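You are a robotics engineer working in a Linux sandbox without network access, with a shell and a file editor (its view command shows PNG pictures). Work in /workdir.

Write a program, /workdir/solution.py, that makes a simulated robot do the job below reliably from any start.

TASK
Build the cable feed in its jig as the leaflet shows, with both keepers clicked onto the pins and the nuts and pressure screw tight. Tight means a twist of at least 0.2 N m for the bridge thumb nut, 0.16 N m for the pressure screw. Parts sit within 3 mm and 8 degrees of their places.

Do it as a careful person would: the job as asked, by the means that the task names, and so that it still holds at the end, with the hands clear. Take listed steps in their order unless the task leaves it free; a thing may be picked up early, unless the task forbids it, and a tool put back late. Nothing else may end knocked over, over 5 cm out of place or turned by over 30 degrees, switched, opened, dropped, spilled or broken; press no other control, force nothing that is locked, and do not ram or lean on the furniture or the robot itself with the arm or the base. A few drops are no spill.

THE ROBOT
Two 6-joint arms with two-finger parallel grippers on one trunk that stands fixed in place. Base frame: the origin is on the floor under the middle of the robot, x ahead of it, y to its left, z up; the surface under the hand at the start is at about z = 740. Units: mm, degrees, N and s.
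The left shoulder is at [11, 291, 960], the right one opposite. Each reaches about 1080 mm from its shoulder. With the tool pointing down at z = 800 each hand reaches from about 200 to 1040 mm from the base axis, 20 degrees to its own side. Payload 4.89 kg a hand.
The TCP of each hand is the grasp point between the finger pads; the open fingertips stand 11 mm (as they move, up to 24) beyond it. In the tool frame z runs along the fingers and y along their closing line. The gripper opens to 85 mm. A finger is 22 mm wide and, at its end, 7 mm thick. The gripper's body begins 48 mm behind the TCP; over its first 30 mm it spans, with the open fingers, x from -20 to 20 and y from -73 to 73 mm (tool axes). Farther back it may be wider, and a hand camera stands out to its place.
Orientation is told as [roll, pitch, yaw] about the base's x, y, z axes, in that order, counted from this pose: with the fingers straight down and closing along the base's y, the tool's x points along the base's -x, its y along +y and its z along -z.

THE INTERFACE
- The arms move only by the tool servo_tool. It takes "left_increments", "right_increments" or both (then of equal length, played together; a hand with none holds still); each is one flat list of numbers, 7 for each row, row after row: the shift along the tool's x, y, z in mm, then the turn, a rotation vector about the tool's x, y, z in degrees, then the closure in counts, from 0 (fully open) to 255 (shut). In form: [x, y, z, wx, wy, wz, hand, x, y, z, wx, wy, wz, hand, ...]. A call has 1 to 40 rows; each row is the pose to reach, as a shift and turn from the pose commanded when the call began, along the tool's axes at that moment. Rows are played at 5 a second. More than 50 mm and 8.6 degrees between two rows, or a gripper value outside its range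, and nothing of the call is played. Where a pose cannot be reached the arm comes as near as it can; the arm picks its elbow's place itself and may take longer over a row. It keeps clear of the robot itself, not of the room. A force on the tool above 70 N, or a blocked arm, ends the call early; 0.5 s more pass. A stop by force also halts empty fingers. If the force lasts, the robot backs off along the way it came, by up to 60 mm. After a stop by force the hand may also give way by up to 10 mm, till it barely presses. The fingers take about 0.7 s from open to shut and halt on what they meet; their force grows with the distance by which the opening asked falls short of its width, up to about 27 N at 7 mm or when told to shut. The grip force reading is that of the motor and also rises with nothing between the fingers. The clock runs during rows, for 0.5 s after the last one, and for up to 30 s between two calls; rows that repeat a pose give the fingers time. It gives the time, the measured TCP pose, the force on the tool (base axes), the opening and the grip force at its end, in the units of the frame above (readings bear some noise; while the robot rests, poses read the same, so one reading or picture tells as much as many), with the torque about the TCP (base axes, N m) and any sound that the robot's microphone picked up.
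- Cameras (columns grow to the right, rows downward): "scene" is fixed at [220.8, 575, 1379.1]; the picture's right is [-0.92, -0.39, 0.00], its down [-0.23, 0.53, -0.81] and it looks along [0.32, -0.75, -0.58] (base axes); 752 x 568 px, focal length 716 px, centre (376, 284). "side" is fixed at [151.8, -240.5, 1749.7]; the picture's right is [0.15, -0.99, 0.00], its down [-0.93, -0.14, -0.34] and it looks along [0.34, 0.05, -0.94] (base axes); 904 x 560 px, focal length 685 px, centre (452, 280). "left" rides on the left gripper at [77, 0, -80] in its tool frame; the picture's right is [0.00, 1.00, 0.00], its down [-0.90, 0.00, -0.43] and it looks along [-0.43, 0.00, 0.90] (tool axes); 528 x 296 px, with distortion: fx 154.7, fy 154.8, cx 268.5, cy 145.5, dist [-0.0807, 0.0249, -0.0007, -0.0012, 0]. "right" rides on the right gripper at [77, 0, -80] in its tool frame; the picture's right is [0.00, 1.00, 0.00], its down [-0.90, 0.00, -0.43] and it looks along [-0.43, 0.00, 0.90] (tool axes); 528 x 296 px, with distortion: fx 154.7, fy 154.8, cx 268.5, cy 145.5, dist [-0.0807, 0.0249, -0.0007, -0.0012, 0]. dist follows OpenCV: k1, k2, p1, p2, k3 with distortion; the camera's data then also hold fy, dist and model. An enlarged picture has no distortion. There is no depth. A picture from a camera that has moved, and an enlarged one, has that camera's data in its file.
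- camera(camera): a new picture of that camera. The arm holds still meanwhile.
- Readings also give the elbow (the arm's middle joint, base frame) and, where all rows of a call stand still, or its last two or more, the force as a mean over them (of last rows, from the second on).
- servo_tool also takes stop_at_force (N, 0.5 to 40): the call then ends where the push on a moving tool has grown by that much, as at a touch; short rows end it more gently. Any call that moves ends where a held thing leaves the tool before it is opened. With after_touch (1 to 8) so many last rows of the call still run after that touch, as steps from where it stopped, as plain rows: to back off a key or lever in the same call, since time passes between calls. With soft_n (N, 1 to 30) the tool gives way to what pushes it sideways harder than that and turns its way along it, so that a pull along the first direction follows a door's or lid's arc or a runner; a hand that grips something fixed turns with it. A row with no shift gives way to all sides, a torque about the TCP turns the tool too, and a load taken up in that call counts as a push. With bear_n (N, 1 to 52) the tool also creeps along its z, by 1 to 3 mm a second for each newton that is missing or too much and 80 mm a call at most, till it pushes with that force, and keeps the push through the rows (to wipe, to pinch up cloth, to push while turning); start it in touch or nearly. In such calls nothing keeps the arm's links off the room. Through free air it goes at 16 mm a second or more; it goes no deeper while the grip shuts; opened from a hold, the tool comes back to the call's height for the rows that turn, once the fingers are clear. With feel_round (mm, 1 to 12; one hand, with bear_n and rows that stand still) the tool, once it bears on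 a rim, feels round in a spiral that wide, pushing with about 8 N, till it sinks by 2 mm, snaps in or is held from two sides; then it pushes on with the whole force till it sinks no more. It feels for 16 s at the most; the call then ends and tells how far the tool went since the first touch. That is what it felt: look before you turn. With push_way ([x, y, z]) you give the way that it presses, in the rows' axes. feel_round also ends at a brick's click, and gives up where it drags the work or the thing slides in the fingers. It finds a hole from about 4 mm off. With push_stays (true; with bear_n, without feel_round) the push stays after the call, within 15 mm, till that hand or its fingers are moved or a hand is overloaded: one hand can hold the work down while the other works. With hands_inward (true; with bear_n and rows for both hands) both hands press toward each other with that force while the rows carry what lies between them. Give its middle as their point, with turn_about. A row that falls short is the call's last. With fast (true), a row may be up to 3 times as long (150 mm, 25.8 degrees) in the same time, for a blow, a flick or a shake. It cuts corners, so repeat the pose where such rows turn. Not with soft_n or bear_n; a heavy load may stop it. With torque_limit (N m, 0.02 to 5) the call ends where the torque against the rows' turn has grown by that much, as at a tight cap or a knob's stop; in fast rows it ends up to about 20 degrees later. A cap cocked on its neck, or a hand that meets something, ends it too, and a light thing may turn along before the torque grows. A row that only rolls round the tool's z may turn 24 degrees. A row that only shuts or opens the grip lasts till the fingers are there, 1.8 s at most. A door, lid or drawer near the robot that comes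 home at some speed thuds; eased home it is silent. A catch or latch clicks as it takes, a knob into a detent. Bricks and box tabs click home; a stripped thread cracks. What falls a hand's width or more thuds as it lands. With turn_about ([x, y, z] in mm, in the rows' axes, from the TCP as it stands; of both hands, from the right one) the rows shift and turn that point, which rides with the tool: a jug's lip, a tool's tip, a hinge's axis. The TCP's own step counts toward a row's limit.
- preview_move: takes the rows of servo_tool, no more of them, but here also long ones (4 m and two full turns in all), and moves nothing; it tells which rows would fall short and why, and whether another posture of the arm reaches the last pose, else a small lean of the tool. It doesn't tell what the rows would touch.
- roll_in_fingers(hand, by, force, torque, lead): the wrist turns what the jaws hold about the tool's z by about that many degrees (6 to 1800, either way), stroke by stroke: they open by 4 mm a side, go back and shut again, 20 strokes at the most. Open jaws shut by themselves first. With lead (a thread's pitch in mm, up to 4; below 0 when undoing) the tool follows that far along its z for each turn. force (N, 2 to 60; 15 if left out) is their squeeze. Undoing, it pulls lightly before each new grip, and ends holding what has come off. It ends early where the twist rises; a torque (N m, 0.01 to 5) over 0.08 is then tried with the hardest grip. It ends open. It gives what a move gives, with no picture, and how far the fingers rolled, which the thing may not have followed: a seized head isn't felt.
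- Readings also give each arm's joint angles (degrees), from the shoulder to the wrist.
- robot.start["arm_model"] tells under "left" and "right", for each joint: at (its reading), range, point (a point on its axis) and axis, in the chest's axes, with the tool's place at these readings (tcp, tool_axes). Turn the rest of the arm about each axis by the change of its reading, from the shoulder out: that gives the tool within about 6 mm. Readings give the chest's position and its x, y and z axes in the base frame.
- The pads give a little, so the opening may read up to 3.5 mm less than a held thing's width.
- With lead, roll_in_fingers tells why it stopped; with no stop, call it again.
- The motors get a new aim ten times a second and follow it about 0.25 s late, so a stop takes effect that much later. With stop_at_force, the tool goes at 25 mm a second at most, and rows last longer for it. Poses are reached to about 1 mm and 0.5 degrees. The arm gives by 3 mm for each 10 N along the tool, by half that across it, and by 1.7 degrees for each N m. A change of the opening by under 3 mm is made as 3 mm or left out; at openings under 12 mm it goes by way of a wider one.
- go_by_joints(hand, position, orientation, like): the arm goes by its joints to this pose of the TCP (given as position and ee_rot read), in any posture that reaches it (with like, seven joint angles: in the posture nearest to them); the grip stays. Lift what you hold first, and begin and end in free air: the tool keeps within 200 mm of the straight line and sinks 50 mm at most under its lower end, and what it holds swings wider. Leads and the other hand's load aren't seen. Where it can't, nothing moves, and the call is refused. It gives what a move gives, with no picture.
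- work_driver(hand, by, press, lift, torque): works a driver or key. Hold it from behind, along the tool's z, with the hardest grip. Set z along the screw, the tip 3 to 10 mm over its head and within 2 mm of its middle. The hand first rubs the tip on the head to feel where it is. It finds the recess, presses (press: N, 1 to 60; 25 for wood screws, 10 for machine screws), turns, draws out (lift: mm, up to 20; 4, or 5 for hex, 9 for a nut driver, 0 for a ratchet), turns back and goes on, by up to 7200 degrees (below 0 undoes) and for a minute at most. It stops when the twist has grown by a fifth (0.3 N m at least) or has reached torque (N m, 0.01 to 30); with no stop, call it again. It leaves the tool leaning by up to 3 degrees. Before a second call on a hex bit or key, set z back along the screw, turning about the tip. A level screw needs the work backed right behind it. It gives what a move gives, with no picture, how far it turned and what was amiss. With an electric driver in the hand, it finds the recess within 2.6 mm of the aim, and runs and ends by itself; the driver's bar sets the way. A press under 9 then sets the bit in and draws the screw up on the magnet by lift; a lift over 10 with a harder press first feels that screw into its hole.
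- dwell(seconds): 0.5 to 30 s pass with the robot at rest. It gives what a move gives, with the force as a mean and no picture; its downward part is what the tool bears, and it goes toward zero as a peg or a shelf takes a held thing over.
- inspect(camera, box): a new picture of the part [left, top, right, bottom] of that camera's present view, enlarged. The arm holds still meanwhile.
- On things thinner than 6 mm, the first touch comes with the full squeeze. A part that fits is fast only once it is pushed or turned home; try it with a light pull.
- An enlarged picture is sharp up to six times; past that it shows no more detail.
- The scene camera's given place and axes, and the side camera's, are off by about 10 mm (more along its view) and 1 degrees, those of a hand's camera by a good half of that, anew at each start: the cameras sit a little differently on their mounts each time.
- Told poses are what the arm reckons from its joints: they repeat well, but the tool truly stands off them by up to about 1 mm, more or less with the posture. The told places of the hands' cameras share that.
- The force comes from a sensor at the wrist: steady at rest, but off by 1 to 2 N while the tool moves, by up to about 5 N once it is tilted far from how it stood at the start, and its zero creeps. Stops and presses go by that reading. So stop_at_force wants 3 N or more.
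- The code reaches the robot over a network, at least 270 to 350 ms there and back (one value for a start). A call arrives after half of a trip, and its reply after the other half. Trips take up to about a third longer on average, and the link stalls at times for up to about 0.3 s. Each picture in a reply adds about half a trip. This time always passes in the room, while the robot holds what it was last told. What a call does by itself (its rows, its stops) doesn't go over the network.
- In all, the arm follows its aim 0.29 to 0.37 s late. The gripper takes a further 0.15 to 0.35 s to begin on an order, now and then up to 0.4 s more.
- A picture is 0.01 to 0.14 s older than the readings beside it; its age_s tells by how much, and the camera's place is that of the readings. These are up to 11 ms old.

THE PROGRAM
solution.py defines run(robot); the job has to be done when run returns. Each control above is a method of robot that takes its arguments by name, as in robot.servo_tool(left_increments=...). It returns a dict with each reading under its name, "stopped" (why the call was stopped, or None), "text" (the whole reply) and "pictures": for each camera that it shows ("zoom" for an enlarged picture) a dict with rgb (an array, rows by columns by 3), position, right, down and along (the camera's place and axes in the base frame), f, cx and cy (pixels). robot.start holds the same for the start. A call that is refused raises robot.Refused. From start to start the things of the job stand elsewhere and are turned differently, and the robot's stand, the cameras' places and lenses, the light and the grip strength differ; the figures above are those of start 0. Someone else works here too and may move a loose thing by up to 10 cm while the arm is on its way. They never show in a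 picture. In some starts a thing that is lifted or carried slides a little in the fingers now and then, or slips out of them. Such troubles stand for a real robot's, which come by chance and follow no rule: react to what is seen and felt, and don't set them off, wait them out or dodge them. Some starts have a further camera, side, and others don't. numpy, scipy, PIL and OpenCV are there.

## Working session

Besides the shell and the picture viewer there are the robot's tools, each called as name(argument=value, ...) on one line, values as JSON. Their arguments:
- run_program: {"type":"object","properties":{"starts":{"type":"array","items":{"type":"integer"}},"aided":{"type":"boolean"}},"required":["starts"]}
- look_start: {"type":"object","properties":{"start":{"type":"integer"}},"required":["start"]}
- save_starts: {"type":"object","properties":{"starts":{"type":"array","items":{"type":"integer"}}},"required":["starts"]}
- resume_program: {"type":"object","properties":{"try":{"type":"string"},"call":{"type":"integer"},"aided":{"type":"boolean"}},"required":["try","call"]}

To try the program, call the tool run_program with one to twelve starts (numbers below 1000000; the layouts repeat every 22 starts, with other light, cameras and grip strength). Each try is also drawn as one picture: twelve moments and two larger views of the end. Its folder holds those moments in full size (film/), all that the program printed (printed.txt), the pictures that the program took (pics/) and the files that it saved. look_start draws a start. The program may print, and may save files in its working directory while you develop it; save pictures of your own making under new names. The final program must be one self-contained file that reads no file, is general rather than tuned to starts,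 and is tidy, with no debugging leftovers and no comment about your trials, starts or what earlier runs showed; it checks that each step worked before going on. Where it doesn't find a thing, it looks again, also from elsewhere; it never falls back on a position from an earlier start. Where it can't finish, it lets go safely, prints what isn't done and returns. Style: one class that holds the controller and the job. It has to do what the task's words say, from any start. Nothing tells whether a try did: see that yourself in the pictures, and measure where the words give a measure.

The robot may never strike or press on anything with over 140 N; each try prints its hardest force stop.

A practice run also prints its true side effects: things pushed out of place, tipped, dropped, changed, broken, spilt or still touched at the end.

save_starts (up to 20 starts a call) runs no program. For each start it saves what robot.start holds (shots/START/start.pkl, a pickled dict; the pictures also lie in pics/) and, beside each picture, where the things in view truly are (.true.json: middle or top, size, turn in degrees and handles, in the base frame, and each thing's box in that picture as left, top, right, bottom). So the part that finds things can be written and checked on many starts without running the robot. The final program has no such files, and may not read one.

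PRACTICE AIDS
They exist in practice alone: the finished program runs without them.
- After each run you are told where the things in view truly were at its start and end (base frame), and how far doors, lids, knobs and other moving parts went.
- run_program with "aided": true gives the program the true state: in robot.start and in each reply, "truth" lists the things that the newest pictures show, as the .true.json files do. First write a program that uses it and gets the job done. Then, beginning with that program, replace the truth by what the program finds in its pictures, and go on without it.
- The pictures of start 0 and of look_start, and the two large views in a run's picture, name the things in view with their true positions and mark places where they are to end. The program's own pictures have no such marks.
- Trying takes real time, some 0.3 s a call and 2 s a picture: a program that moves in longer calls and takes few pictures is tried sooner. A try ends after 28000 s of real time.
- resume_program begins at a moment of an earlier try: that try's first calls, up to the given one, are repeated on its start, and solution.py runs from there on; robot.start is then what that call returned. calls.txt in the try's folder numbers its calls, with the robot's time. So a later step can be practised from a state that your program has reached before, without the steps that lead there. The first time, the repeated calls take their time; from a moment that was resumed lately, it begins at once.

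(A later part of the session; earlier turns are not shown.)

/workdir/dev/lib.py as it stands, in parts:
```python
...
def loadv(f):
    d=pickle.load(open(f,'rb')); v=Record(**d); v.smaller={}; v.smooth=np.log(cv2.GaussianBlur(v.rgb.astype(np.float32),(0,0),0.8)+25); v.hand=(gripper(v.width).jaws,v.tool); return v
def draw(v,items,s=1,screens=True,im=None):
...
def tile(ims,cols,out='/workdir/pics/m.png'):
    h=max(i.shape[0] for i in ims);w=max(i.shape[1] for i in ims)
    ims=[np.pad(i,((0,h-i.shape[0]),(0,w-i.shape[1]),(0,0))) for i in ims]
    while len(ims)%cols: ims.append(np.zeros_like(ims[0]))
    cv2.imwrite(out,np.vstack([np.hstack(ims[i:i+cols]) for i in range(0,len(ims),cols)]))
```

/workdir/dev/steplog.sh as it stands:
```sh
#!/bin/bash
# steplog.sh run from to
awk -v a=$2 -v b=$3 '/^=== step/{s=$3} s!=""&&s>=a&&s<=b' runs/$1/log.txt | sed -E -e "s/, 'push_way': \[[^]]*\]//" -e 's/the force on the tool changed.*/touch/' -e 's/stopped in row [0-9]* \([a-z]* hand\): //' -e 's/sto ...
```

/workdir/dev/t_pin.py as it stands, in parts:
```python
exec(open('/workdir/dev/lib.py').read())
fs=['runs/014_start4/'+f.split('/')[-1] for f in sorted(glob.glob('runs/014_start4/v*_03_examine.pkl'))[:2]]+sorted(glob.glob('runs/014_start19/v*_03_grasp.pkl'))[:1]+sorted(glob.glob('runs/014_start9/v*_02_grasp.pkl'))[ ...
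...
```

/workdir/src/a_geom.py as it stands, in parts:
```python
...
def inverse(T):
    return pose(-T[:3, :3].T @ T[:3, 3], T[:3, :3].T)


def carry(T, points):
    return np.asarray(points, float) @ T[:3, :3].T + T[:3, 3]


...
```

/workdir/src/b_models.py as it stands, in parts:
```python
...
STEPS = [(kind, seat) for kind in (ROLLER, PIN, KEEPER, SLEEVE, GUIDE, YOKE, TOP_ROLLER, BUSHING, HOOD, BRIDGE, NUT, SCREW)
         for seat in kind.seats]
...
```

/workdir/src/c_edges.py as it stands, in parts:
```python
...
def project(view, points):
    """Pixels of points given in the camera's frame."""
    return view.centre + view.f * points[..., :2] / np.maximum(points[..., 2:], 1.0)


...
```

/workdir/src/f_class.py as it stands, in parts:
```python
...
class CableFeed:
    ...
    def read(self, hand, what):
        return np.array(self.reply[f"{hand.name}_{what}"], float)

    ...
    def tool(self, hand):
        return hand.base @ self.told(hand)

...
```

View /workdir/pics/m.png

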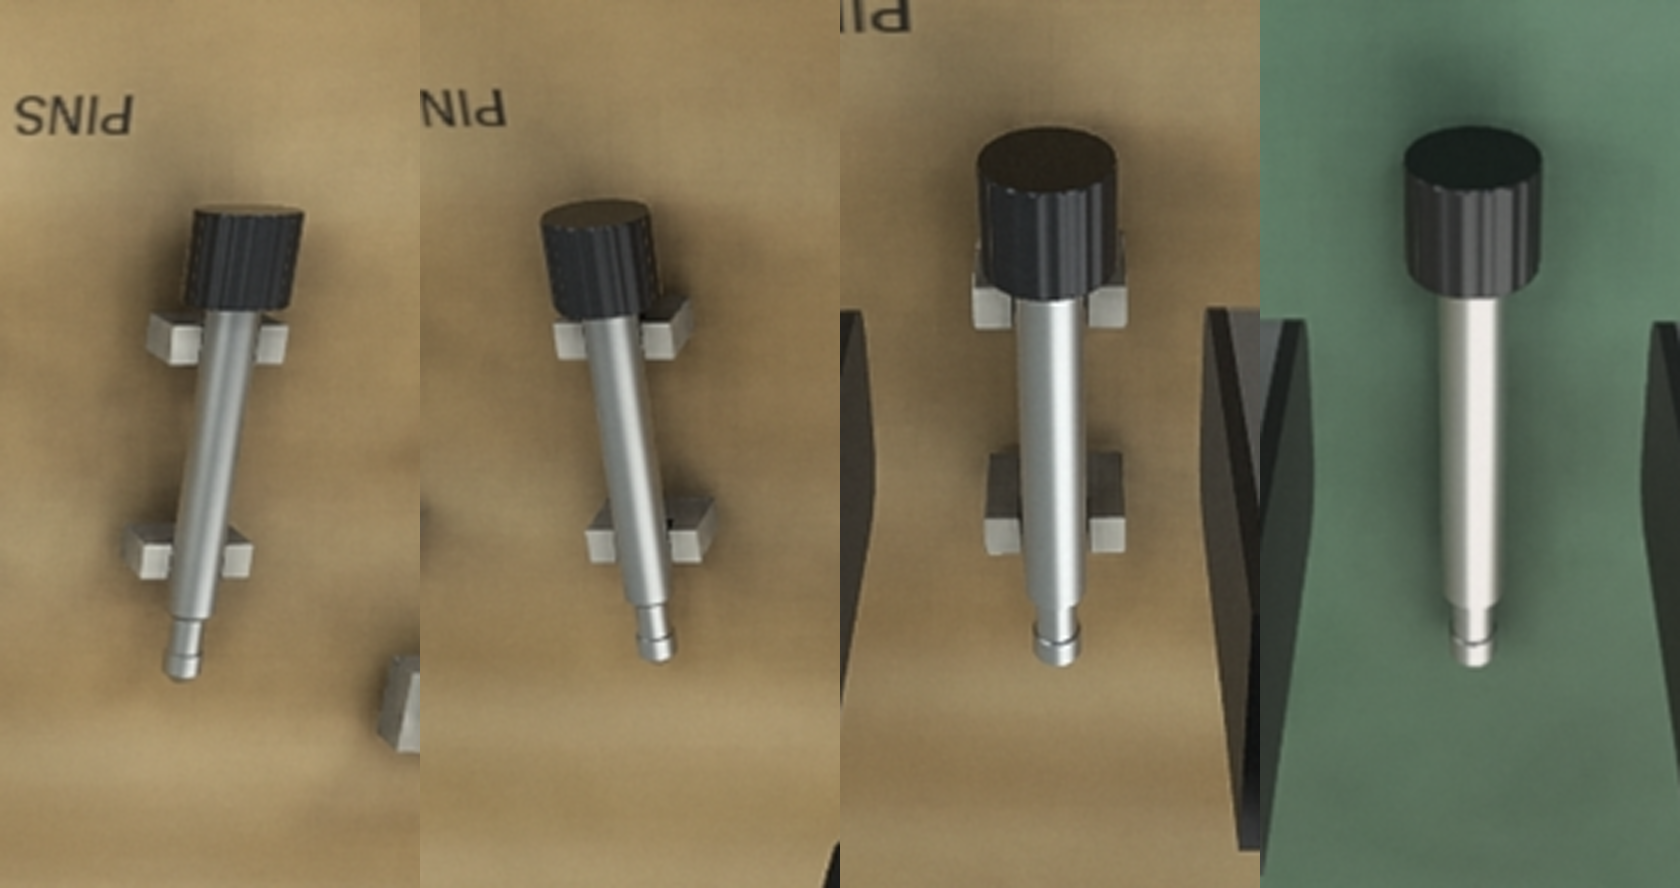

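```bash
cd /workdir && for s in 3 5 9 15 19 4; do echo "## $s"; awk '/^clasp/{n=$2" "$3} /^in hand/{print n, $0} /^Trouble/' runs/014_start$s/log.txt | tr -s ' ' | sed 's/in hand //' | uniq -c | cut -c7-120 | head -42; done
```

```text
## 3
2 Trouble: the lower roller slipped out of the fingers.
1 lower roller [0.83, 0.83, 0.82] [0.43 0.54 0.28] [ 0.09 -0. -0.01]
1 lower roller [0.86, 0.82, 0.64] [-0.96 -0.73 -0.26] [-0.12 0. 0.05]
1 axle pin [0.38, 0.62, 0.59] [-3.21 -0.32 11.41] [-0. 12.63 0.12]
1 axle pin [0.66, 0.66, 0.68] [-0.33 -0.39 0.03] [0. 0.15 0.12]
1 pin keeper [0.87, 0.9, 0.87] [-0.32 -0.4 0.15] [-0.14 -1.09 -0.04]
1 pin keeper [0.83, 0.87, 0.91] [-2.54 -0.28 1.83] [-0.17 -0.09 -0.03]
1 spring sleeve [0.84, 0.84, 0.84] [-0.87 0.04 -0.02] [-0.05 -0.59 0. ]
1 spring sleeve [0.87, 0.87, 0.81] [0.06 0.15 0.45] [ 0.16 -0.8 0. ]
1 cable guide [0.71, 0.79, 0.79] [-1.97 -0.63 6.01] [-0.09 0.3 -0.01]
1 Trouble: the cable guide is not in its place.
1 cable guide [0.86, 0.77, 0.74] [ 0.35 -0.78 0.27] [-0.1 -0.57 -0.06]
1 Trouble: the cable guide is not in its place.
1 Trouble: the cable guide cannot be got at.
1 Trouble: no cable guide is in sight.
2 Trouble: the cable guide cannot be got at.
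## 5
1 lower roller [0.74, 0.83, 0.84] [-1.85 -0.69 2.25] [-0.01 0. -0.08]
1 lower roller [0.89, 0.71, 0.89] [-0.46 -1.27 0.28] [-0.14 -0.78 -0. ]
1 lower roller [0.83, 0.75, 0.79] [-0.35 -0.39 -0.29] [-0.15 -0. 0.09]
1 axle pin [0.38, 0.29, 0.39] [-0.2 -0.65 -0.08] [ 0. -0.11 0.05]
1 Trouble: the axle pin is not in its place.
1 axle pin [0.56, 0.56, 0.56] [ 0.29 -0.74 0.26] [-0. 0.09 -0.01]
1 Trouble: the axle pin does not go in.
1 axle pin [0.61, 0.58, 0.53] [-0.06 -0.62 0.26] [0. 0.1 0.14]
1 Trouble: the axle pin does not go in.
1 axle pin [0.53, 0.74, 0.7] [-1.96 -0.24 -1.77] [ 0.01 -5.36 0.08]
1 axle pin [0.68, 0.68, 0.68] [ 0.23 -0.51 0.18] [ 0. -0.14 -0.05]
1 Trouble: the axle pin does not go in.
1 axle pin [0.56, 0.52, 0.55] [-0.25 -0.64 -0.05] [-0. -1.11 -0.03]
1 Trouble: the axle pin is not in its place.
6 Trouble: no axle pin is in sight.
## 9
1 lower roller [0.58, 0.81, 0.8] [-0.69 -0.57 2.31] [-0.09 0. 0. ]
1 lower roller [0.83, 0.8, 0.66] [-0.82 -0.12 0.14] [-0.01 -0.24 0. ]
1 lower roller [0.78, 0.76, 0.8] [-0.65 -0.81 0.68] [-0.13 0. 0.01]
1 axle pin [0.6, 0.75, 0.71] [-4.23 -0.43 3.86] [ 0. -0.11 -0.01]
1 Trouble: the axle pin is not in its place.
1 axle pin [0.63, 0.7, 0.63] [-2.02 -0.06 2.18] [ 0. -0.28 -0.04]
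1 Trouble: the axle pin does not go in.
1 axle pin [0.69, 0.67, 0.69] [ 0.1 -0.05 -0.07] [-0. -0.49 0.07]
1 Trouble: the axle pin does not go in.
1 axle pin [0.6, 0.64, 0.66] [-1.17 -0.07 4.05] [-0. 4.87 0.03]
1 axle pin [0.71, 0.7, 0.71] [-0.11 -0.43 0.2 ] [ 0. -0.01 -0.13]
1 Trouble: the axle pin does not go in.
1 axle pin [0.69, 0.72, 0.71] [-0.03 0.19 0.3 ] [ 0. 1.09 -0.11]
1 Trouble: the axle pin does not go in.
1 axle pin [0.64, 0.7, 0.7] [-3.61 0.08 4.02] [ 0. -0.07 0.03]
1 axle pin [0.63, 0.69, 0.72] [-3.87 -0.17 3.99] [-0. 0.41 0.1 ]
1 Trouble: the axle pin does not go in.
1 axle pin [0.42, 0.66, 0.53] [ 4.29 -0.22 -0.03] [ 0. -0.85 0.15]
## 15
1 lower roller [0.73, 0.8, 0.84] [-4.27 -0.22 3.68] [ 0.08 -0. -0.05]
1 lower roller [0.87, 0.87, 0.87] [ 0.5 -0.22 0.12] [-0.06 0. -0.03]
1 axle pin [0.62, 0.67, 0.64] [-1.97 0.52 2.13] [ 0. -0.54 0.1 ]
1 axle pin [0.65, 0.71, 0.74] [-3.27 0.49 2.34] [ 0. -1.36 0.16]
1 pin keeper [0.75, 0.8, 0.75] [-4.05 0.45 5.92] [ 0.14 0.97 -0.09]
1 Trouble: the pin keeper does not click.
1 pin keeper [0.13, 0.35, 0.32] [-1.83 -0.24 0.71] [ -0.04 -13.69 0.06]
1 Trouble: the pin keeper does not click.
1 pin keeper [0.33, 0.44, 0.3] [ 0.16 -0.03 3.32] [-0.03 -6.96 0.07]
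1 pin keeper [0.76, 0.8, 0.86] [-2.18 0.77 3.96] [ 0.15 -0.25 -0.05]
6 Trouble: the pin keeper cannot be got at.
## 19
1 lower roller [0.81, 0.81, 0.7] [ 0.2 -0.69 0.27] [-0.01 -0.64 0. ]
1 Trouble: the lower roller slipped out of the fingers.
1 lower roller [0.82, 0.82, 0.69] [ 0.03 -0.86 0.29] [ 0.02 -0.54 0. ]
1 lower roller [0.88, 0.92, 0.91] [-2.15 -0.21 2.08] [-0.06 0. 0.07]
1 lower roller [0.74, 0.81, 0.74] [ 1.2 -0.14 -1.91] [-0.14 -0. 0.12]
1 axle pin [0.59, 0.55, 0.61] [ 0.36 -0.55 0.39] [ 0. -0.12 -0.07]
1 Trouble: the axle pin slipped out of the fingers.
5 Trouble: the axle pin cannot be got at.
## 4
1 lower roller [0.67, 0.77, 0.77] [-2.23 -0.26 3.62] [-0.05 0. 0.01]
1 Trouble: the lower roller slipped out of the fingers.
1 lower roller [0.83, 0.69, 0.67] [-0.04 0.53 0.06] [ 0.05 -0. 0.03]
1 axle pin [0.68, 0.58, 0.6] [-0.9 -0.58 0.02] [-0. -0.39 -0.3 ]
1 Trouble: the axle pin slipped out of the fingers.
1 axle pin [0.69, 0.76, 0.69] [-3.11 -0.56 2.27] [ 0. -1.33 -0.21]
1 pin keeper [0.77, 0.77, 0.67] [0.02 0.27 0.05] [-0.17 -0.97 0.14]
1 pin keeper [0.43, 0.86, 0.7] [-2.42 -0.93 5.81] [-0.09 0.43 0. ]
1 spring sleeve [0.91, 0.85, 0.87] [-0.63 -0.28 -0.2 ] [-0.08 -0.32 0. ]
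1 spring sleeve [0.89, 0.89, 0.89] [ 0.22 -0.57 -0.24] [ 0.25 -0.28 -0. ]
1 cable guide [0.67, 0.67, 0.6] [0.09 0.42 0.18] [ 0.15 -0.42 -0.09]
1 cable guide [0.71, 0.71, 0.66] [-0.2 -0.01 0.09] [-0.08 -0.49 -0.02]
1 roller yoke [0.82, 0.82, 0.78] [-0.36 -0.51 0.16] [ 0.12 -0.11 0.09]
1 top roller [0.83, 0.73, 0.73] [-0.34 0.31 -0.21] [ 0.11 -0. -0.03]
1 post bushing [0.74, 0.72, 0.78] [-3.34 -0.1 5.7 ] [ 0.04 6.71 -0.01]
1 post bushing [0.66, 0.62, 0.74] [-1.02 -0.73 0.36] [-0.04 -5.75 0. ]
1 Trouble: the post bushing does not go in.
1 post bushing [0.84, 0.82, 0.71] [-0.76 0.23 0.02] [ 0.06 -0.67 0.01]
1 Trouble: the post bushing does not go in.
1 post bushing [0.86, 0.86, 0.77] [-0.2 -0.21 -0.03] [ 0.06 -0.27 0.01]
1 post bushing [0.85, 0.85, 0.73] [ 0.08 -0.4 -0.04] [ 0.03 -0.88 0. ]
1 Trouble: the post bushing does not go in.
1 post bushing [0.84, 0.75, 0.62] [-0.37 0.04 -0.31] [0.06 0.89 0. ]
1 Trouble: the post bushing does not go in.
1 post bushing [0.86, 0.83, 0.86] [ 0.52 0.42 -0.05] [0.04 0.28 0. ]
1 post bushing [0.85, 0.84, 0.7] [ 0.75 -0.57 0.47] [-0.03 -0.88 0. ]
1 Trouble: the post bushing does not go in.
1 post bushing [0.85, 0.84, 0.83] [-0.89 -0.11 -0.54] [ 0.03 -0.52 0. ]
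1 Trouble: the post bushing does not go in.
1 post bushing [0.77, 0.84, 0.73] [ 0.05 0.07 -2.14] [0.01 0.75 0. ]
1 Trouble: the post bushing slipped out of the fingers.
```

```bash
cd /workdir && export OMP_NUM_THREADS=1 && cat > dev/t_hand.py <<'E'
exec(open('/workdir/dev/lib.py').read())
KIND={k.name:k for k,_ in STEPS}
ims=[]
for a in sys.argv[1:]:
    r,st,i=a.split(':')
    f=sorted(glob.glob(f'runs/{r}/v*_{int(st):02d}_sight_load.pkl'))[int(i)]
    v=loadv(f); k=KIND[v.held[0]]; T=v.tool@v.held[1]
    im=draw(v,[(k.body,T,(0,255,0))],2)
    raw=cv2.resize(v.rgb[:,:,::-1].copy(),None,fx=2,fy=2,interpolation=cv2.INTER_CUBIC)
    c=int(project(v,carry(inverse(v.eye),T[:3,3]))[0]*2)
    im=np.hstack([raw[:,c-150:c+150],im[:,c-150:c+150]]); cv2.putText(im,a,(3,20),0,0.7,(0,0,255),2)
    ims.append(im)
tile(ims,3)
E
python3 dev/t_hand.py 014_start3:8:0 014_start15:4:0 014_start4:5:0 014_start15:0:0 014_start5:2:0 014_start4:12:0
```

```text
(no output)
```

View /workdir/pics/m.png

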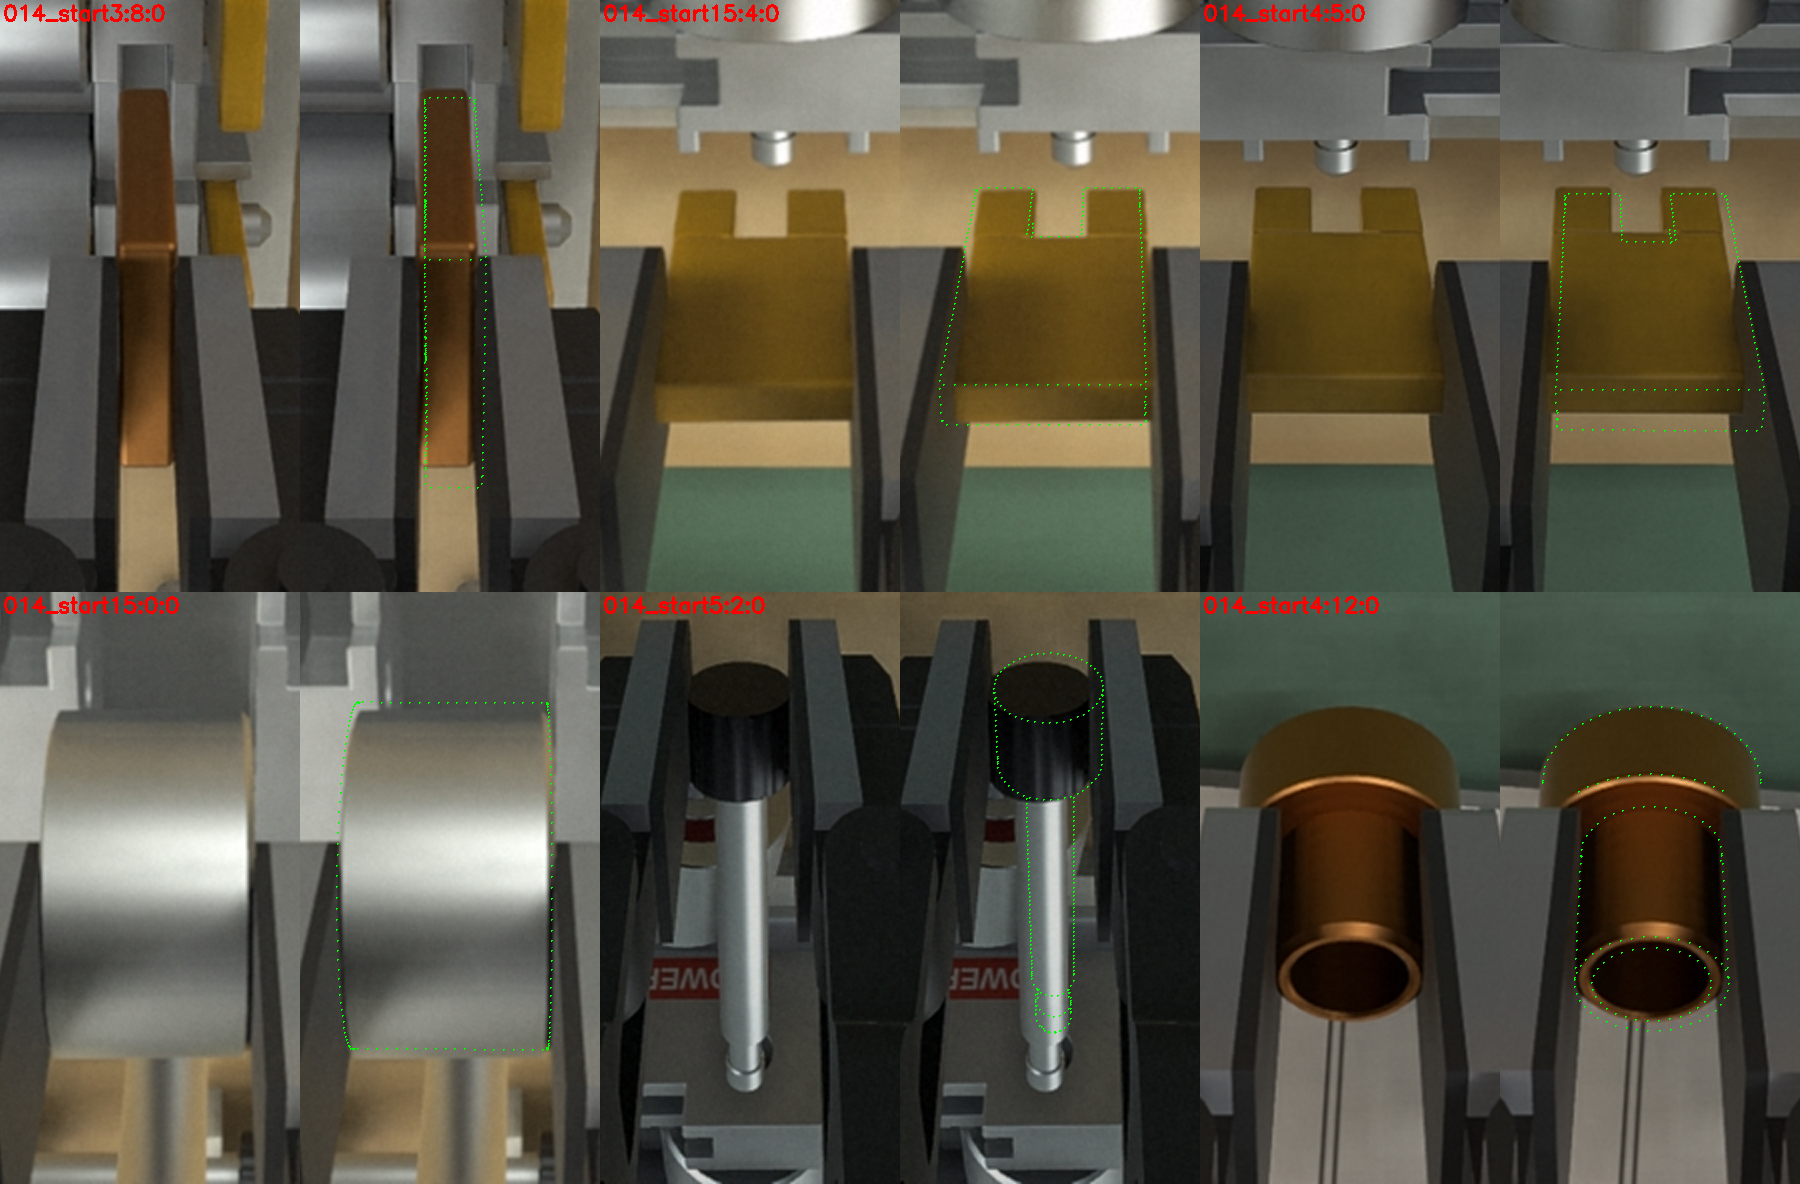

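```bash
cd /workdir && echo "### 4"; dev/steplog.sh 014_start4 10 12 150| grep -v "^twin\|saf': 7\|^examine\|^last\|^clasp" | head -64; echo "### 3"; dev/steplog.sh 014_start3 8 8 150| grep -v "^twin\|saf': 7\|^last\|^clasp" | head -32;  echo "### 15"; dev/steplog.sh 014_start15 4 4 150| grep -v "^twin\|saf': 7\|^last\|^clasp" | head -42
```

```text
### 4
=== step 10 roller yoke call 366 clock 796.5 real 1153
plan right fit 1.5 60 [-102.84 -159.92 25.45 0. 0. 0. -89.94]
in hand [0.82, 0.82, 0.78] [-0.36 -0.51 0.16] [ 0.12 -0.11 0.09]
jig seen 0.0 [0. 0. 0.] [0. 0. 0.]
 call 383 right {'saf': 6} at [ 1.26 0.04 88.24] off aim [ 0.76 -0.19 0.54] F [-0.7 1. -0.5] w 46.0 | 
insert [ 0.78 -0.29 -1.38] [-0.28 -0.08 -0.05]
seated roller yoke 0.85 0.87 [ 1.63 0.92 -0.6 ] [ 0.09 -0.58 0.08]
seated roller yoke 0.85 0.87 [ 1.64 0.93 -0.61] [ 0.09 -0.6 0.08]
=== step 11 top roller call 390 clock 851.5 real 1209
plan left fit 0.7 34 [-188.15 166.43 31.46 0. 0. 0. -44.61]
in hand [0.83, 0.73, 0.73] [-0.34 0.31 -0.21] [ 0.11 -0. -0.03]
jig seen 0.87 [-0.17 -0.3 0.06] [ 0. -0.02 -0.04]
carrier seen 0.82 [ 0.92 0.76 71.99] [ 0.06 -0.01 -0.04]
 call 407 left {'saf': 6} at [ 0.7 0.77 104.76] off aim [ 0.23 -0.3 1.38] F [-0.9 0.7 2.5] w 20.0 | 
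insert [ 0.16 -0.29 -0.64] [-0.1 -0.11 -0.22]
seated top roller 0.73 0.35 [0.85 1.08 1.23] [-0. -1.22 0.46]
seated top roller 0.71 0.34 [0.73 1.12 1.4 ] [ 0. -0.47 0.55]
=== step 12 post bushing call 414 clock 900.7 real 1259
plan right pass 16.9 27.4 [ 167.64 -152.33 16.7 -0.42 -14.99 0. -1.61]
in hand [0.74, 0.72, 0.78] [-3.34 -0.1 5.7 ] [ 0.04 6.71 -0.01]
meeting 0 [-110. -79.64 243.77 79.14 -0. 0. -90.11] [-110.1 19.36 251.15 -79.14 0. 0. -74.9 ]
offered 0.75 [-0.62 -0.02 1.11] [-0.07 -0.01 0.05]
in hand [0.66, 0.62, 0.74] [-1.02 -0.73 0.36] [-0.04 -5.75 0. ]
jig seen 0.82 [-0.31 -0.54 0.11] [ 0.03 -0.01 -0.07]
 call 444 left {'saf': 6} at [ 0.92 57.39 122.21] off aim [-0.69 0.06 18.11] F [-1.3 0.2 0.8] w 21.6 | touch
insert [-0.7 0.23 15.52] [-0.03 0.23 -0.02]
 call 445 left {'bear_n': 8, 'feel_round': 3} at [ 0.01 58.49 122.01] off aim [-0.9 1.1 -0.2] F [ 0.1 -1. 0.2] w 21.2 | it sank and bears again, or is
felt [-1.6 1.33 15.32] [-0.53 -0.46 -0.47]
 call 446 left {'saf': 6} at [ 0.31 58.59 121.91] off aim [ 0.3 0.1 17.72] F [ 0. -0.4 0.2] w 21.2 | touch
insert [-1.3 1.43 15.22] [-0.53 -0.46 -0.47]
 call 447 left {'bear_n': 8, 'feel_round': 3} at [ -0.18 56.59 122.02] off aim [-0.5 -2. 0.1] F [-0.3 1.2 0.6] w 21.2 | it sank and bears again, or is
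felt [-1.79 -0.57 15.33] [ 0.16 -0.67 -0.44]
 call 448 left {'saf': 6} at [ -0.08 56.69 122.02] off aim [ 0.1 0.1 17.82] F [-0.5 0.3 0.7] w 21.2 | touch
insert [-1.69 -0.47 15.32] [ 0.07 -0.67 -0.43]
 call 449 left {'bear_n': 8, 'feel_round': 3} at [ -1.59 57.99 122.02] off aim [-1.5 1.3 0. ] F [ 3.8 -0.1 -0.2] w 21.2 | it sank and bears again, or 
felt [-3.1 0.83 15.43] [-0.35 -1.66 -0.89]
Trouble: the post bushing does not go in.
in hand [0.84, 0.82, 0.71] [-0.76 0.23 0.02] [ 0.06 -0.67 0.01]
jig seen 0.8 [-0.29 -0.05 0.01] [-0.03 -0. 0.06]
 call 456 left {'saf': 6} at [ 0.81 57.59 121.61] off aim [-0.37 -0.08 17.55] F [-1.2 -0.4 0.4] w 21.2 | touch
insert [-0.28 0.08 15. ] [-0.03 0.25 -0.16]
 call 457 left {'bear_n': 8, 'feel_round': 3} at [ -0.09 58.39 121.71] off aim [-0.9 0.8 0.1] F [ 1.3 -1.2 -0.2] w 21.2 | it sank and bears again, or 
felt [-1.18 0.88 15.1 ] [-0.53 -0.55 -0.1 ]
 call 458 left {'saf': 6} at [ -0.09 58.39 121.71] off aim [-0. 0. 17.6] F [-0.2 -0.3 0. ] w 21.2 | touch
insert [-1.18 0.88 15.1 ] [-0.43 -0.45 -0.11]
 call 459 left {'bear_n': 8, 'feel_round': 3} at [ 1.22 56.89 121.41] off aim [ 1.3 -1.5 -0.3] F [-0.6 0.7 0.6] w 21.2 | it sank and bears again, or i
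felt [ 0.12 -0.62 14.8 ] [ 0.16 -0.25 -0.18]
 call 460 left {'saf': 6} at [ 1.32 56.99 121.41] off aim [ 0.1 0.1 17.3] F [-0.5 0.2 0.5] w 21.2 | touch
insert [ 0.22 -0.52 14.8 ] [ 0.07 -0.25 -0.17]
 call 461 left {'bear_n': 8, 'feel_round': 3} at [ -0.19 58.29 120.92] off aim [-1.5 1.3 -0.5] F [ 2.2 -0.4 -0.4] w 21.2 | it sank and bears again, or
felt [-1.28 0.78 14.3 ] [-0.44 -1.05 -0.52]
Trouble: the post bushing does not go in.
in hand [0.86, 0.86, 0.77] [-0.2 -0.21 -0.03] [ 0.06 -0.27 0.01]
 call 465 left {'saf': 4} at [-64.79 373.89 23.83] off aim [-0.47 0.27 3.01] F [-0.8 -0.4 1.1] w 21.2 | touch
set down [-65. 375. -17.] [-64.33 373.61 23.82 6.68 -0.08 0. -89.99] [0. 0. 1.] [-0.47 0.27 0.01]
plan right fit 1.5 36 [ 80.85 -348.45 23.43 0. 0. 0. -88.85]
in hand [0.85, 0.85, 0.73] [ 0.08 -0.4 -0.04] [ 0.03 -0.88 0. ]
jig seen 0.82 [ 0.06 -0.06 0.05] [-0.03 0.03 0.08]
 call 484 right {'saf': 6} at [ 0.57 57.43 119.78] off aim [ 0.04 0.1 16.11] F [-0.4 0. -0.2] w 21.6 | touch
insert [ 0.01 0.05 13.56] [ 0.03 -0.31 0.07]
 call 485 right {'bear_n': 8, 'feel_round': 3} at [ 0.27 55.83 119.88] off aim [-0.3 -1.6 0.11] F [ 0.4 2.4 -0.4] w 21.2 | it sank and bears again, or
felt [-0.29 -1.55 13.67] [ 0.83 -0.61 -0.54]
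 call 486 right {'saf': 6} at [ 0.47 55.93 119.78] off aim [ 0.2 0.1 16.07] F [0.2 1.5 0. ] w 21.2 | touch
insert [-0.09 -1.45 13.57] [ 0.73 -0.61 -0.54]
### 3
=== step 8 cable guide call 318 clock 761.2 real 1177
examine cable guide -> cable guide [ 60.66 235.18 17. ] [0. 0. 1.] 0.97 0.74
plan left fit 1.5 19.7 [ 60.66 235.18 49.14 0. 0. 0. -90. ]
in hand [0.71, 0.79, 0.79] [-1.97 -0.63 6.01] [-0.09 0.3 -0.01]
jig seen 0.83 [ 0.15 0.21 -0.01] [ 0.03 0.02 -0.04]
 call 335 left {'saf': 6} at [18.9 2.55 96.15] off aim [0.05 0.12 3.45] F [-1. -0.8 1. ] w 6.1 | touch
insert [ 0.04 0.22 11.23] [ 0.32 -0.12 0.12]
 call 336 left {'bear_n': 8, 'feel_round': 3} at [20. 2.55 93.65] off aim [ 1.1 -0. -2.5] F [-3.8 -4.6 8.9] w 6.1 | 
felt [1.14 0.62 8.83] [0.11 0.18 1.72]
seated cable guide 0.18 0.27 [0.14 0.33 0.1 ] [-0.22 0.02 -0.06]
seated cable guide 0.3 0.42 [-1.59 2.01 0.22] [-0.22 0.73 -0.51]
Trouble: the cable guide is not in its place.
seated cable guide 0.25 0.34 [-0.02 0.35 0.11] [-0.22 -0.63 0.13]
seated cable guide 0.28 0.38 [-0.26 2.05 0.26] [ 0.34 -0.12 0.27]
survey
examine cable guide -> post bushing [ 8.69 15.39 2.76] [ 0. 1. -0.02] 0.41 0.66
examine cable guide -> cable guide [ 60.88 293.18 17. ] [0. 0. 1.] 0.98 0.76
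plan left fit 1.5 19.7 [ 60.88 293.18 49.14 0. 0. 0. -90. ]
in hand [0.86, 0.77, 0.74] [ 0.35 -0.78 0.27] [-0.1 -0.57 -0.06]
jig seen 0.73 [ 0.21 -0.13 -0.08] [ 0.03 0.03 -0.02]
 call 386 left {'saf': 6} at [20.49 -0.86 99.94] off aim [ 0.3 -0.2 13.34] F [ 0.3 -1. 2.6] w 6.1 | touch
insert [ 1.4 0.01 20.84] [ 0.14 -0.26 -0.05]
 SOUND 387 heard: pop
 call 387 left {'bear_n': 8, 'feel_round': 3} at [22.9 0.44 95.25] off aim [ 2.4 1.3 -4.7] F [-0.8 -0.7 1.6] w 6.1 | it sank and bears again, or is he
felt [ 3.8 1.31 16.14] [ 1.03 -1.16 -0.27]
 SOUND 388 heard: pop
 call 388 left {'saf': 6} at [23.2 0.34 94.95] off aim [ 0.3 -0.1 8.34] F [-0.3 -0.8 0.4] w 6.1 | touch
insert [ 4.1 1.21 15.84] [ 0.93 -1.26 -0.17]
 call 389 left {'bear_n': 8, 'feel_round': 3} at [25.9 2.14 92.55] off aim [ 2.7 1.8 -2.4] F [1. 0.2 7. ] w 6.1 | 
felt [ 6.41 2.7 13.54] [ 1.25 -1.14 1.62]
 call 391 left {'saf': 6} at [25.4 1.64 92.65] off aim [-0.1 -0.2 6.04] F [-0.2 -0.5 1.7] w 6.1 | touch
insert [ 6.31 2.5 13.54] [ 1.25 -1.14 1.62]
### 15
=== step 4 pin keeper call 148 clock 343.6 real 581
examine pin keeper -> pin keeper [-10.11 235.61 19.5 ] [0. 0. 1.] 1.17 0.79
plan left fit 0.0 34 [-10.11 235.61 49.52 0. 0. 0. 0. ]
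in hand [0.75, 0.8, 0.75] [-4.05 0.45 5.92] [ 0.14 0.97 -0.09]
jig seen 0.8 [ 0.15 0.3 -0.15] [-0.04 0.07 0.06]
 call 164 left {'saf': 6} at [23.78 20.39 92.66] off aim [-0.07 -0.42 17.71] F [ 0. -0.7 1. ] w 19.9 | touch
insert [ 0.01 -0.46 15.29] [ 0.18 -0.05 0.03]
 call 165 left {'bear_n': 8, 'feel_round': 3} at [24.98 23.29 90.56] off aim [ 1.2 2.9 -2.1] F [-4. -4.2 7.5] w 19.9 | 
felt [ 1.61 2.84 13.19] [-0.02 0.25 -0.07]
 call 167 left {'saf': 6} at [25.38 23.69 90.56] off aim [ 0. 0. 15.69] F [ 0.3 -1.1 0. ] w 19.9 | touch
insert [ 1.61 2.84 13.19] [ 0.08 0.15 -0.07]
 call 168 left {'bear_n': 8, 'feel_round': 3} at [25.08 24.09 86.66] off aim [-0.3 0.4 -3.9] F [-1. -1.9 7.4] w 19.9 | 
felt [1.3 3.24 9.29] [-0.02 0.25 0.63]
 call 170 left {'saf': 6} at [25.37 24.19 86.16] off aim [ 0.3 0.1 11.29] F [ 0.9 -0.1 0.4] w 19.9 | touch
insert [1.6 3.34 8.79] [-0.02 0.25 0.63]
 call 171 left {'bear_n': 8, 'feel_round': 3} at [32.07 27.29 80.65] off aim [ 6.69 3.1 -5.51] F [ 0.7 -0.6 8.7] w 19.9 | 
felt [8.1 6.54 3.38] [-0.22 0.25 2.02]
 call 173 left {'bear_n': 18} at [34.86 27.39 75.15] off aim [ 2.99 -0. -5.6 ] F [ 6.3 0.3 15.5] w 19.9 | 
pressed 18 [10.99 6.54 -2.22]
 call 175 left {'bear_n': 28} at [35.94 27.38 56.05] off aim [ 1.18 -0.01 -19.1 ] F [ 8.5 1.2 19. ] w 19.9 | 
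pressed 28 [ 12.17 6.53 -21.83]
 call 177 left {'bear_n': 38} at [36.64 26.98 52.85] off aim [ 0.7 -0.4 -2.7] F [ 0.4 6. 38.6] w 19.9 | 
pressed 38 [ 12.67 6.13 -24.33]
Trouble: the pin keeper does not click.
glide missed [ 21.2 21.09 106.66] [ 23.55 20.47 113.56] clock: 453.4 | left_position: [481.0, -83.0, 863.8] | left_ee_rot: [0.8, -0.6, -0.2] | left_wr
in hand [0.13, 0.35, 0.32] [-1.83 -0.24 0.71] [ -0.04 -13.69 0.06]
jig seen 0.83 [-0.31 -0.05 -0.29] [ 0.06 -0.02 0.01]
 call 185 left {'saf': 6} at [29.96 20.59 75.25] off aim [-0.01 -0.14 -0.15] F [-0.2 -0.6 0. ] w 19.9 | 
insert [-0.24 -0.01 -3.23] [-0.28 0.05 0.24]
 call 186 left {'bear_n': 18} at [30.65 20.48 66.85] off aim [ 0.69 -0.25 -8.55] F [-1.5 0.5 16.9] w 19.9 | 
pressed 18 [ 0.45 -0.11 -11.53]
 call 188 left {'bear_n': 28} at [30.75 20.38 66.75] off aim [ 0.1 -0.1 -0.2] F [-4.1 2.4 29. ] w 19.9 | 
pressed 28 [ 0.65 0.09 -11.53]
 call 190 left {'bear_n': 38} at [31.75 20.58 66.55] off aim [ 0.9 -0.1 -0.4] F [-6. 1.3 37.5] w 19.9 | 
pressed 38 [ 1.65 -0.01 -11.83]
Trouble: the pin keeper does not click.
in hand [0.33, 0.44, 0.3] [ 0.16 -0.03 3.32] [-0.03 -6.96 0.07]
glide missed [-56.43 390.69 49.35] [-56.92 389.76 53.55] clock: 485.7 | left_position: [403.4, 286.6, 806.5] | left_ee_rot: [0.3, 19.5, 0.0] | left_wr
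 call 196 left {'saf': 4} at [-57.64 390.38 38.15] off aim [-0.72 0.62 -0.41] F [-0.9 -0.8 0.6] w 19.9 | 
set down [-65. 390. -17.] [-56.92 389.76 41.55 0.08 19.68 0. 0.06] [0. 0. 1.] [-0.72 0.62 -3.41]
examine pin keeper -> pin keeper [-10.05 293.42 19.5 ] [0. 0. 1.] 1.15 0.78
plan left fit 0.0 34 [-10.05 293.42 49.52 0. 0. 0. 0. ]
```

```bash
cd /workdir && for s in 3 19 4; do echo "### $s"; grep -E "^=== step [0-3] |^examine (lower|axle)|^plan|left the tool|Trouble|SOUND|meeting" runs/014_start$s/log.txt | awk '/step 4/{exit} {print}' | tr -s ' ' | cut -c1-130 | head -27; done; grep -h "glide missed\|calib pose" runs/014_*/log.txt | cut -c1-100 | head -20
```

```text
### 3
=== step 0 lower roller call 53 clock 151.5 real 367
examine lower roller -> lower roller [-110.34 74.41 17.84] [ 0. -0. 1.] 0.87 0.7
plan left fit 1.0 34 [-110.34 74.41 48.86 0. 0. 0. -61.68]
 call 65 left {} at [-110.83 74.46 72.46] off aim [-0.32 0.23 -0.45] F [-0.2 0. -0.3] w 0.0 | stopped in row 4 (left hand): the he
Trouble: the lower roller slipped out of the fingers.
examine lower roller -> lower roller [-113.08 78.86 17.84] [ 0. -0. 1.] 0.85 0.73
plan left fit 1.0 34 [-113.08 78.86 48.86 0. 0. 0. -61.51]
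 SOUND 99 heard: thud
 call 99 left {} at [-89.89 67.01 208.96] off aim [-89.89 46.01 102.74] F [-1.1 -0.7 -0.5] w 0.0 | stopped in row 12 (left hand): 
Trouble: the lower roller slipped out of the fingers.
examine lower roller -> lower roller [-99.28 70.23 17.84] [0. 0. 1.] 1.0 0.69
plan left fit 0.7 34 [-99.28 70.23 48.86 0. 0. 0. -43.33]
=== step 1 lower roller call 144 clock 393.4 real 735
examine lower roller -> lower roller [-73.23 237.89 17.84] [ 0. -0. 1.] 0.87 0.68
plan left fit 0.4 34 [-73.23 237.89 48.86 0. 0. 0. -25.28]
=== step 2 axle pin call 167 clock 438.4 real 782
examine axle pin -> axle pin [ 14.11 124.54 13. ] [0. 0. 1.] 0.81 0.64
plan left fit 1.9 30 [-22.39 129.24 30.53 -15. 0. 0. 0. ]
=== step 3 axle pin call 192 clock 492.3 real 848
examine axle pin -> axle pin [ 14.32 174.77 13. ] [0. 0. 1.] 0.81 0.67
plan left fit 0.0 30 [-22.18 174.77 31.15 0. 0. 0. 0. ]
plan left fit 0.0 34 [ -9.33 235.33 49.52 0. 0. 0. 0. ]
 SOUND 233 heard: snap
plan left fit 0.0 34 [ -9.28 293.32 49.52 0. 0. 0. 0. ]
 SOUND 260 heard: snap
plan right fit 0.1 34 [-120.09 -144.11 66.02 0. 0. 0. 7.3 ]
plan right fit 0.1 34 [-130.94 -248.06 66.02 0. 0. 0. 5.91]
### 19
=== step 0 lower roller call 53 clock 148.0 real 353
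examine lower roller -> lower roller [-180.17 62.46 -7.1 ] [1. 0. 0.] 1.1 0.71
plan left pass 1.2 50 [-180.17 62.46 9.72 0. 0. 0. -1.2 ]
meeting 0 [-110. 74.06 254.22 -44.68 0. 0. -90. ] [-110.69 8.73 295.99 44.68 -0. 0. 0.01]
 call 69 left {} at [-180.75 63.14 111.46] off aim [ -70.75 -10.92 -142.76] F [ 0.1 0.6 -0.1] w 0.0 | stopped in row 4 (left hand)
Trouble: the lower roller slipped out of the fingers.
examine lower roller -> lower roller [-182.9 68.35 -7.1 ] [1. 0. 0.] 1.12 0.78
plan left pass 1.2 50 [-182.9 68.35 9.72 0. 0. 0. -0.53]
meeting 0 [-110. 74.08 254.21 -44.73 0. 0. -90. ] [-110.86 8.56 296.05 44.73 -0. 0. -0.02]
=== step 1 lower roller call 127 clock 325.4 real 599
examine lower roller -> lower roller [67.68 72.51 16.5 ] [-0.03 0.08 1. ] 0.94 0.75
plan left fit 1.6 34 [68.15 75.24 47.4 -5.05 0.88 0. 59.04]
=== step 2 axle pin call 151 clock 381.1 real 661
examine axle pin -> axle pin [ 13.74 124.63 13. ] [0. 0. 1.] 0.8 0.65
plan left fit 1.9 30 [-22.76 129.33 30.53 -15. 0. 0. 0. ]
=== step 3 axle pin call 175 clock 431.3 real 721
examine axle pin -> axle pin [ 13.64 174.41 13. ] [0. 0. 1.] 0.81 0.67
plan left fit 0.0 30 [-22.86 174.41 31.15 0. 0. 0. 0. ]
 call 187 left {} at [-81.15 47.71 186.19] off aim [ 31.85 68.71 137.04] F [ 0.8 0.8 -0.2] w 0.0 | stopped in row 12 (left hand): 
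Trouble: the axle pin slipped out of the fingers.
examine axle pin -> axle pin [-21.16 94.55 5.91] [-0.08 -0. 1. ] 0.86 0.67
Trouble: the axle pin cannot be got at.
examine axle pin -> axle pin [-21.18 94.42 5.91] [-0.08 -0. 1. ] 0.9 0.69
Trouble: the axle pin cannot be got at.
examine axle pin -> axle pin [-21.61 94.66 5.91] [-0.08 -0. 1. ] 0.86 0.66
Trouble: the axle pin cannot be got at.
examine axle pin -> axle pin [-21.11 94.42 5.91] [-0.08 -0. 1. ] 0.86 0.67
### 4
=== step 0 lower roller call 53 clock 140.9 real 332
examine lower roller -> lower roller [-89.53 89.86 17.84] [-0. 0. 1.] 0.83 0.65
plan left fit 0.7 34 [-89.53 89.86 48.86 0. 0. 0. 41.25]
=== step 1 lower roller call 77 clock 188.3 real 379
examine lower roller -> lower roller [-133.89 232. 18.51] [0.02 0.13 0.99] 0.87 0.74
plan left fit 1.5 34 [-130.88 229.33 49.27 4.94 5.57 0. -34.39]
 call 89 left {} at [-131.36 229.48 164.42] off aim [-131.36 250.48 58.2 ] F [-0.5 -0.3 0.1] w 0.0 | stopped in row 5 (left hand):
Trouble: the lower roller slipped out of the fingers.
examine lower roller -> lower roller [-138.74 224.04 17.84] [ 0. -0. 1.] 0.97 0.76
plan left fit 0.6 34 [-138.74 224.04 48.86 0. 0. 0. -33.47]
=== step 2 axle pin call 134 clock 318.7 real 584
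examine axle pin -> axle pin [ 13.23 124.42 13. ] [0. 0. 1.] 0.81 0.66
plan left fit 1.9 30 [-23.27 129.12 30.53 -15. 0. 0. 0. ]
=== step 3 axle pin call 158 clock 366.6 real 639
examine axle pin -> axle pin [ 13.38 174.47 13. ] [0. 0. 1.] 0.82 0.66
plan left fit 0.0 30 [-23.12 174.47 31.15 0. 0. 0. 0. ]
 call 169 left {} at [-23.08 174.69 55.24] off aim [ 0.23 -0.17 0.15] F [-0.5 -0.6 -0.6] w 0.0 | stopped in row 4 (left hand): the
Trouble: the axle pin slipped out of the fingers.
examine axle pin -> axle pin [ 20.88 174.61 15.24] [-0.19 0. 0.98] 0.81 0.66
plan left fit 5.8 30 [-11.13 174.64 42.32 0.04 10.73 0. -0.07]
plan left fit 0.0 34 [-10.74 234.73 49.52 0. 0. 0. 0. ]
 SOUND 233 heard: snap
plan left fit 0.0 34 [-11.03 292.54 49.52 0. 0. 0. 0. ]
 SOUND 260 heard: snap
plan right fit 0.0 34 [ 57.87 -285.5 66.02 0. 0. 0. 0.06]
plan right fit 0.0 34 [ 102.95 -288.26 66.02 0. 0. 0. -1.59]
plan left fit 1.5 19.7 [ 59.39 234.99 49.14 0. 0. 0. -90. ]
glide missed [ 21.2   21.09 106.66] [ 23.55  20.47 113.56] clock: 453.4 | left_position: [481.0, -83
glide missed [-56.43 390.69  49.35] [-56.92 389.76  53.55] clock: 485.7 | left_position: [403.4, 286
calib pose (3.513040190775487, 1.8360494427873524) clock: 57.0 | left_position: [511.1, 474.4, 1067.
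calib pose (11.326880845128832, 13.681670588947924) clock: 75.3 | left_position: [510.9, 474.5, 1067
calib pose (2.149562196359317, 0.5381268452617985) clock: 64.0 | left_position: [508.8, 475.0, 1066.
calib pose (6.5094782332863845, 7.110347130054696) clock: 77.7 | left_position: [508.9, 475.0, 1066.
calib pose (3.7995699627789024, 1.4999999999999813) clock: 13.9 | left_position: [743.7, 37.5, 911.8
calib pose (20.10739225583313, 7.9006318831048254) clock: 56.6 | left_position: [560.5, 474.6, 1067.
calib pose (26.57328699514113, 34.59182402175407) clock: 74.0 | left_position: [560.5, 474.6, 1067.2
glide missed [-104.07  408.13   29.88] [-99.89 406.46  23.93] clock: 580.0 | left_position: [556.4, 
```

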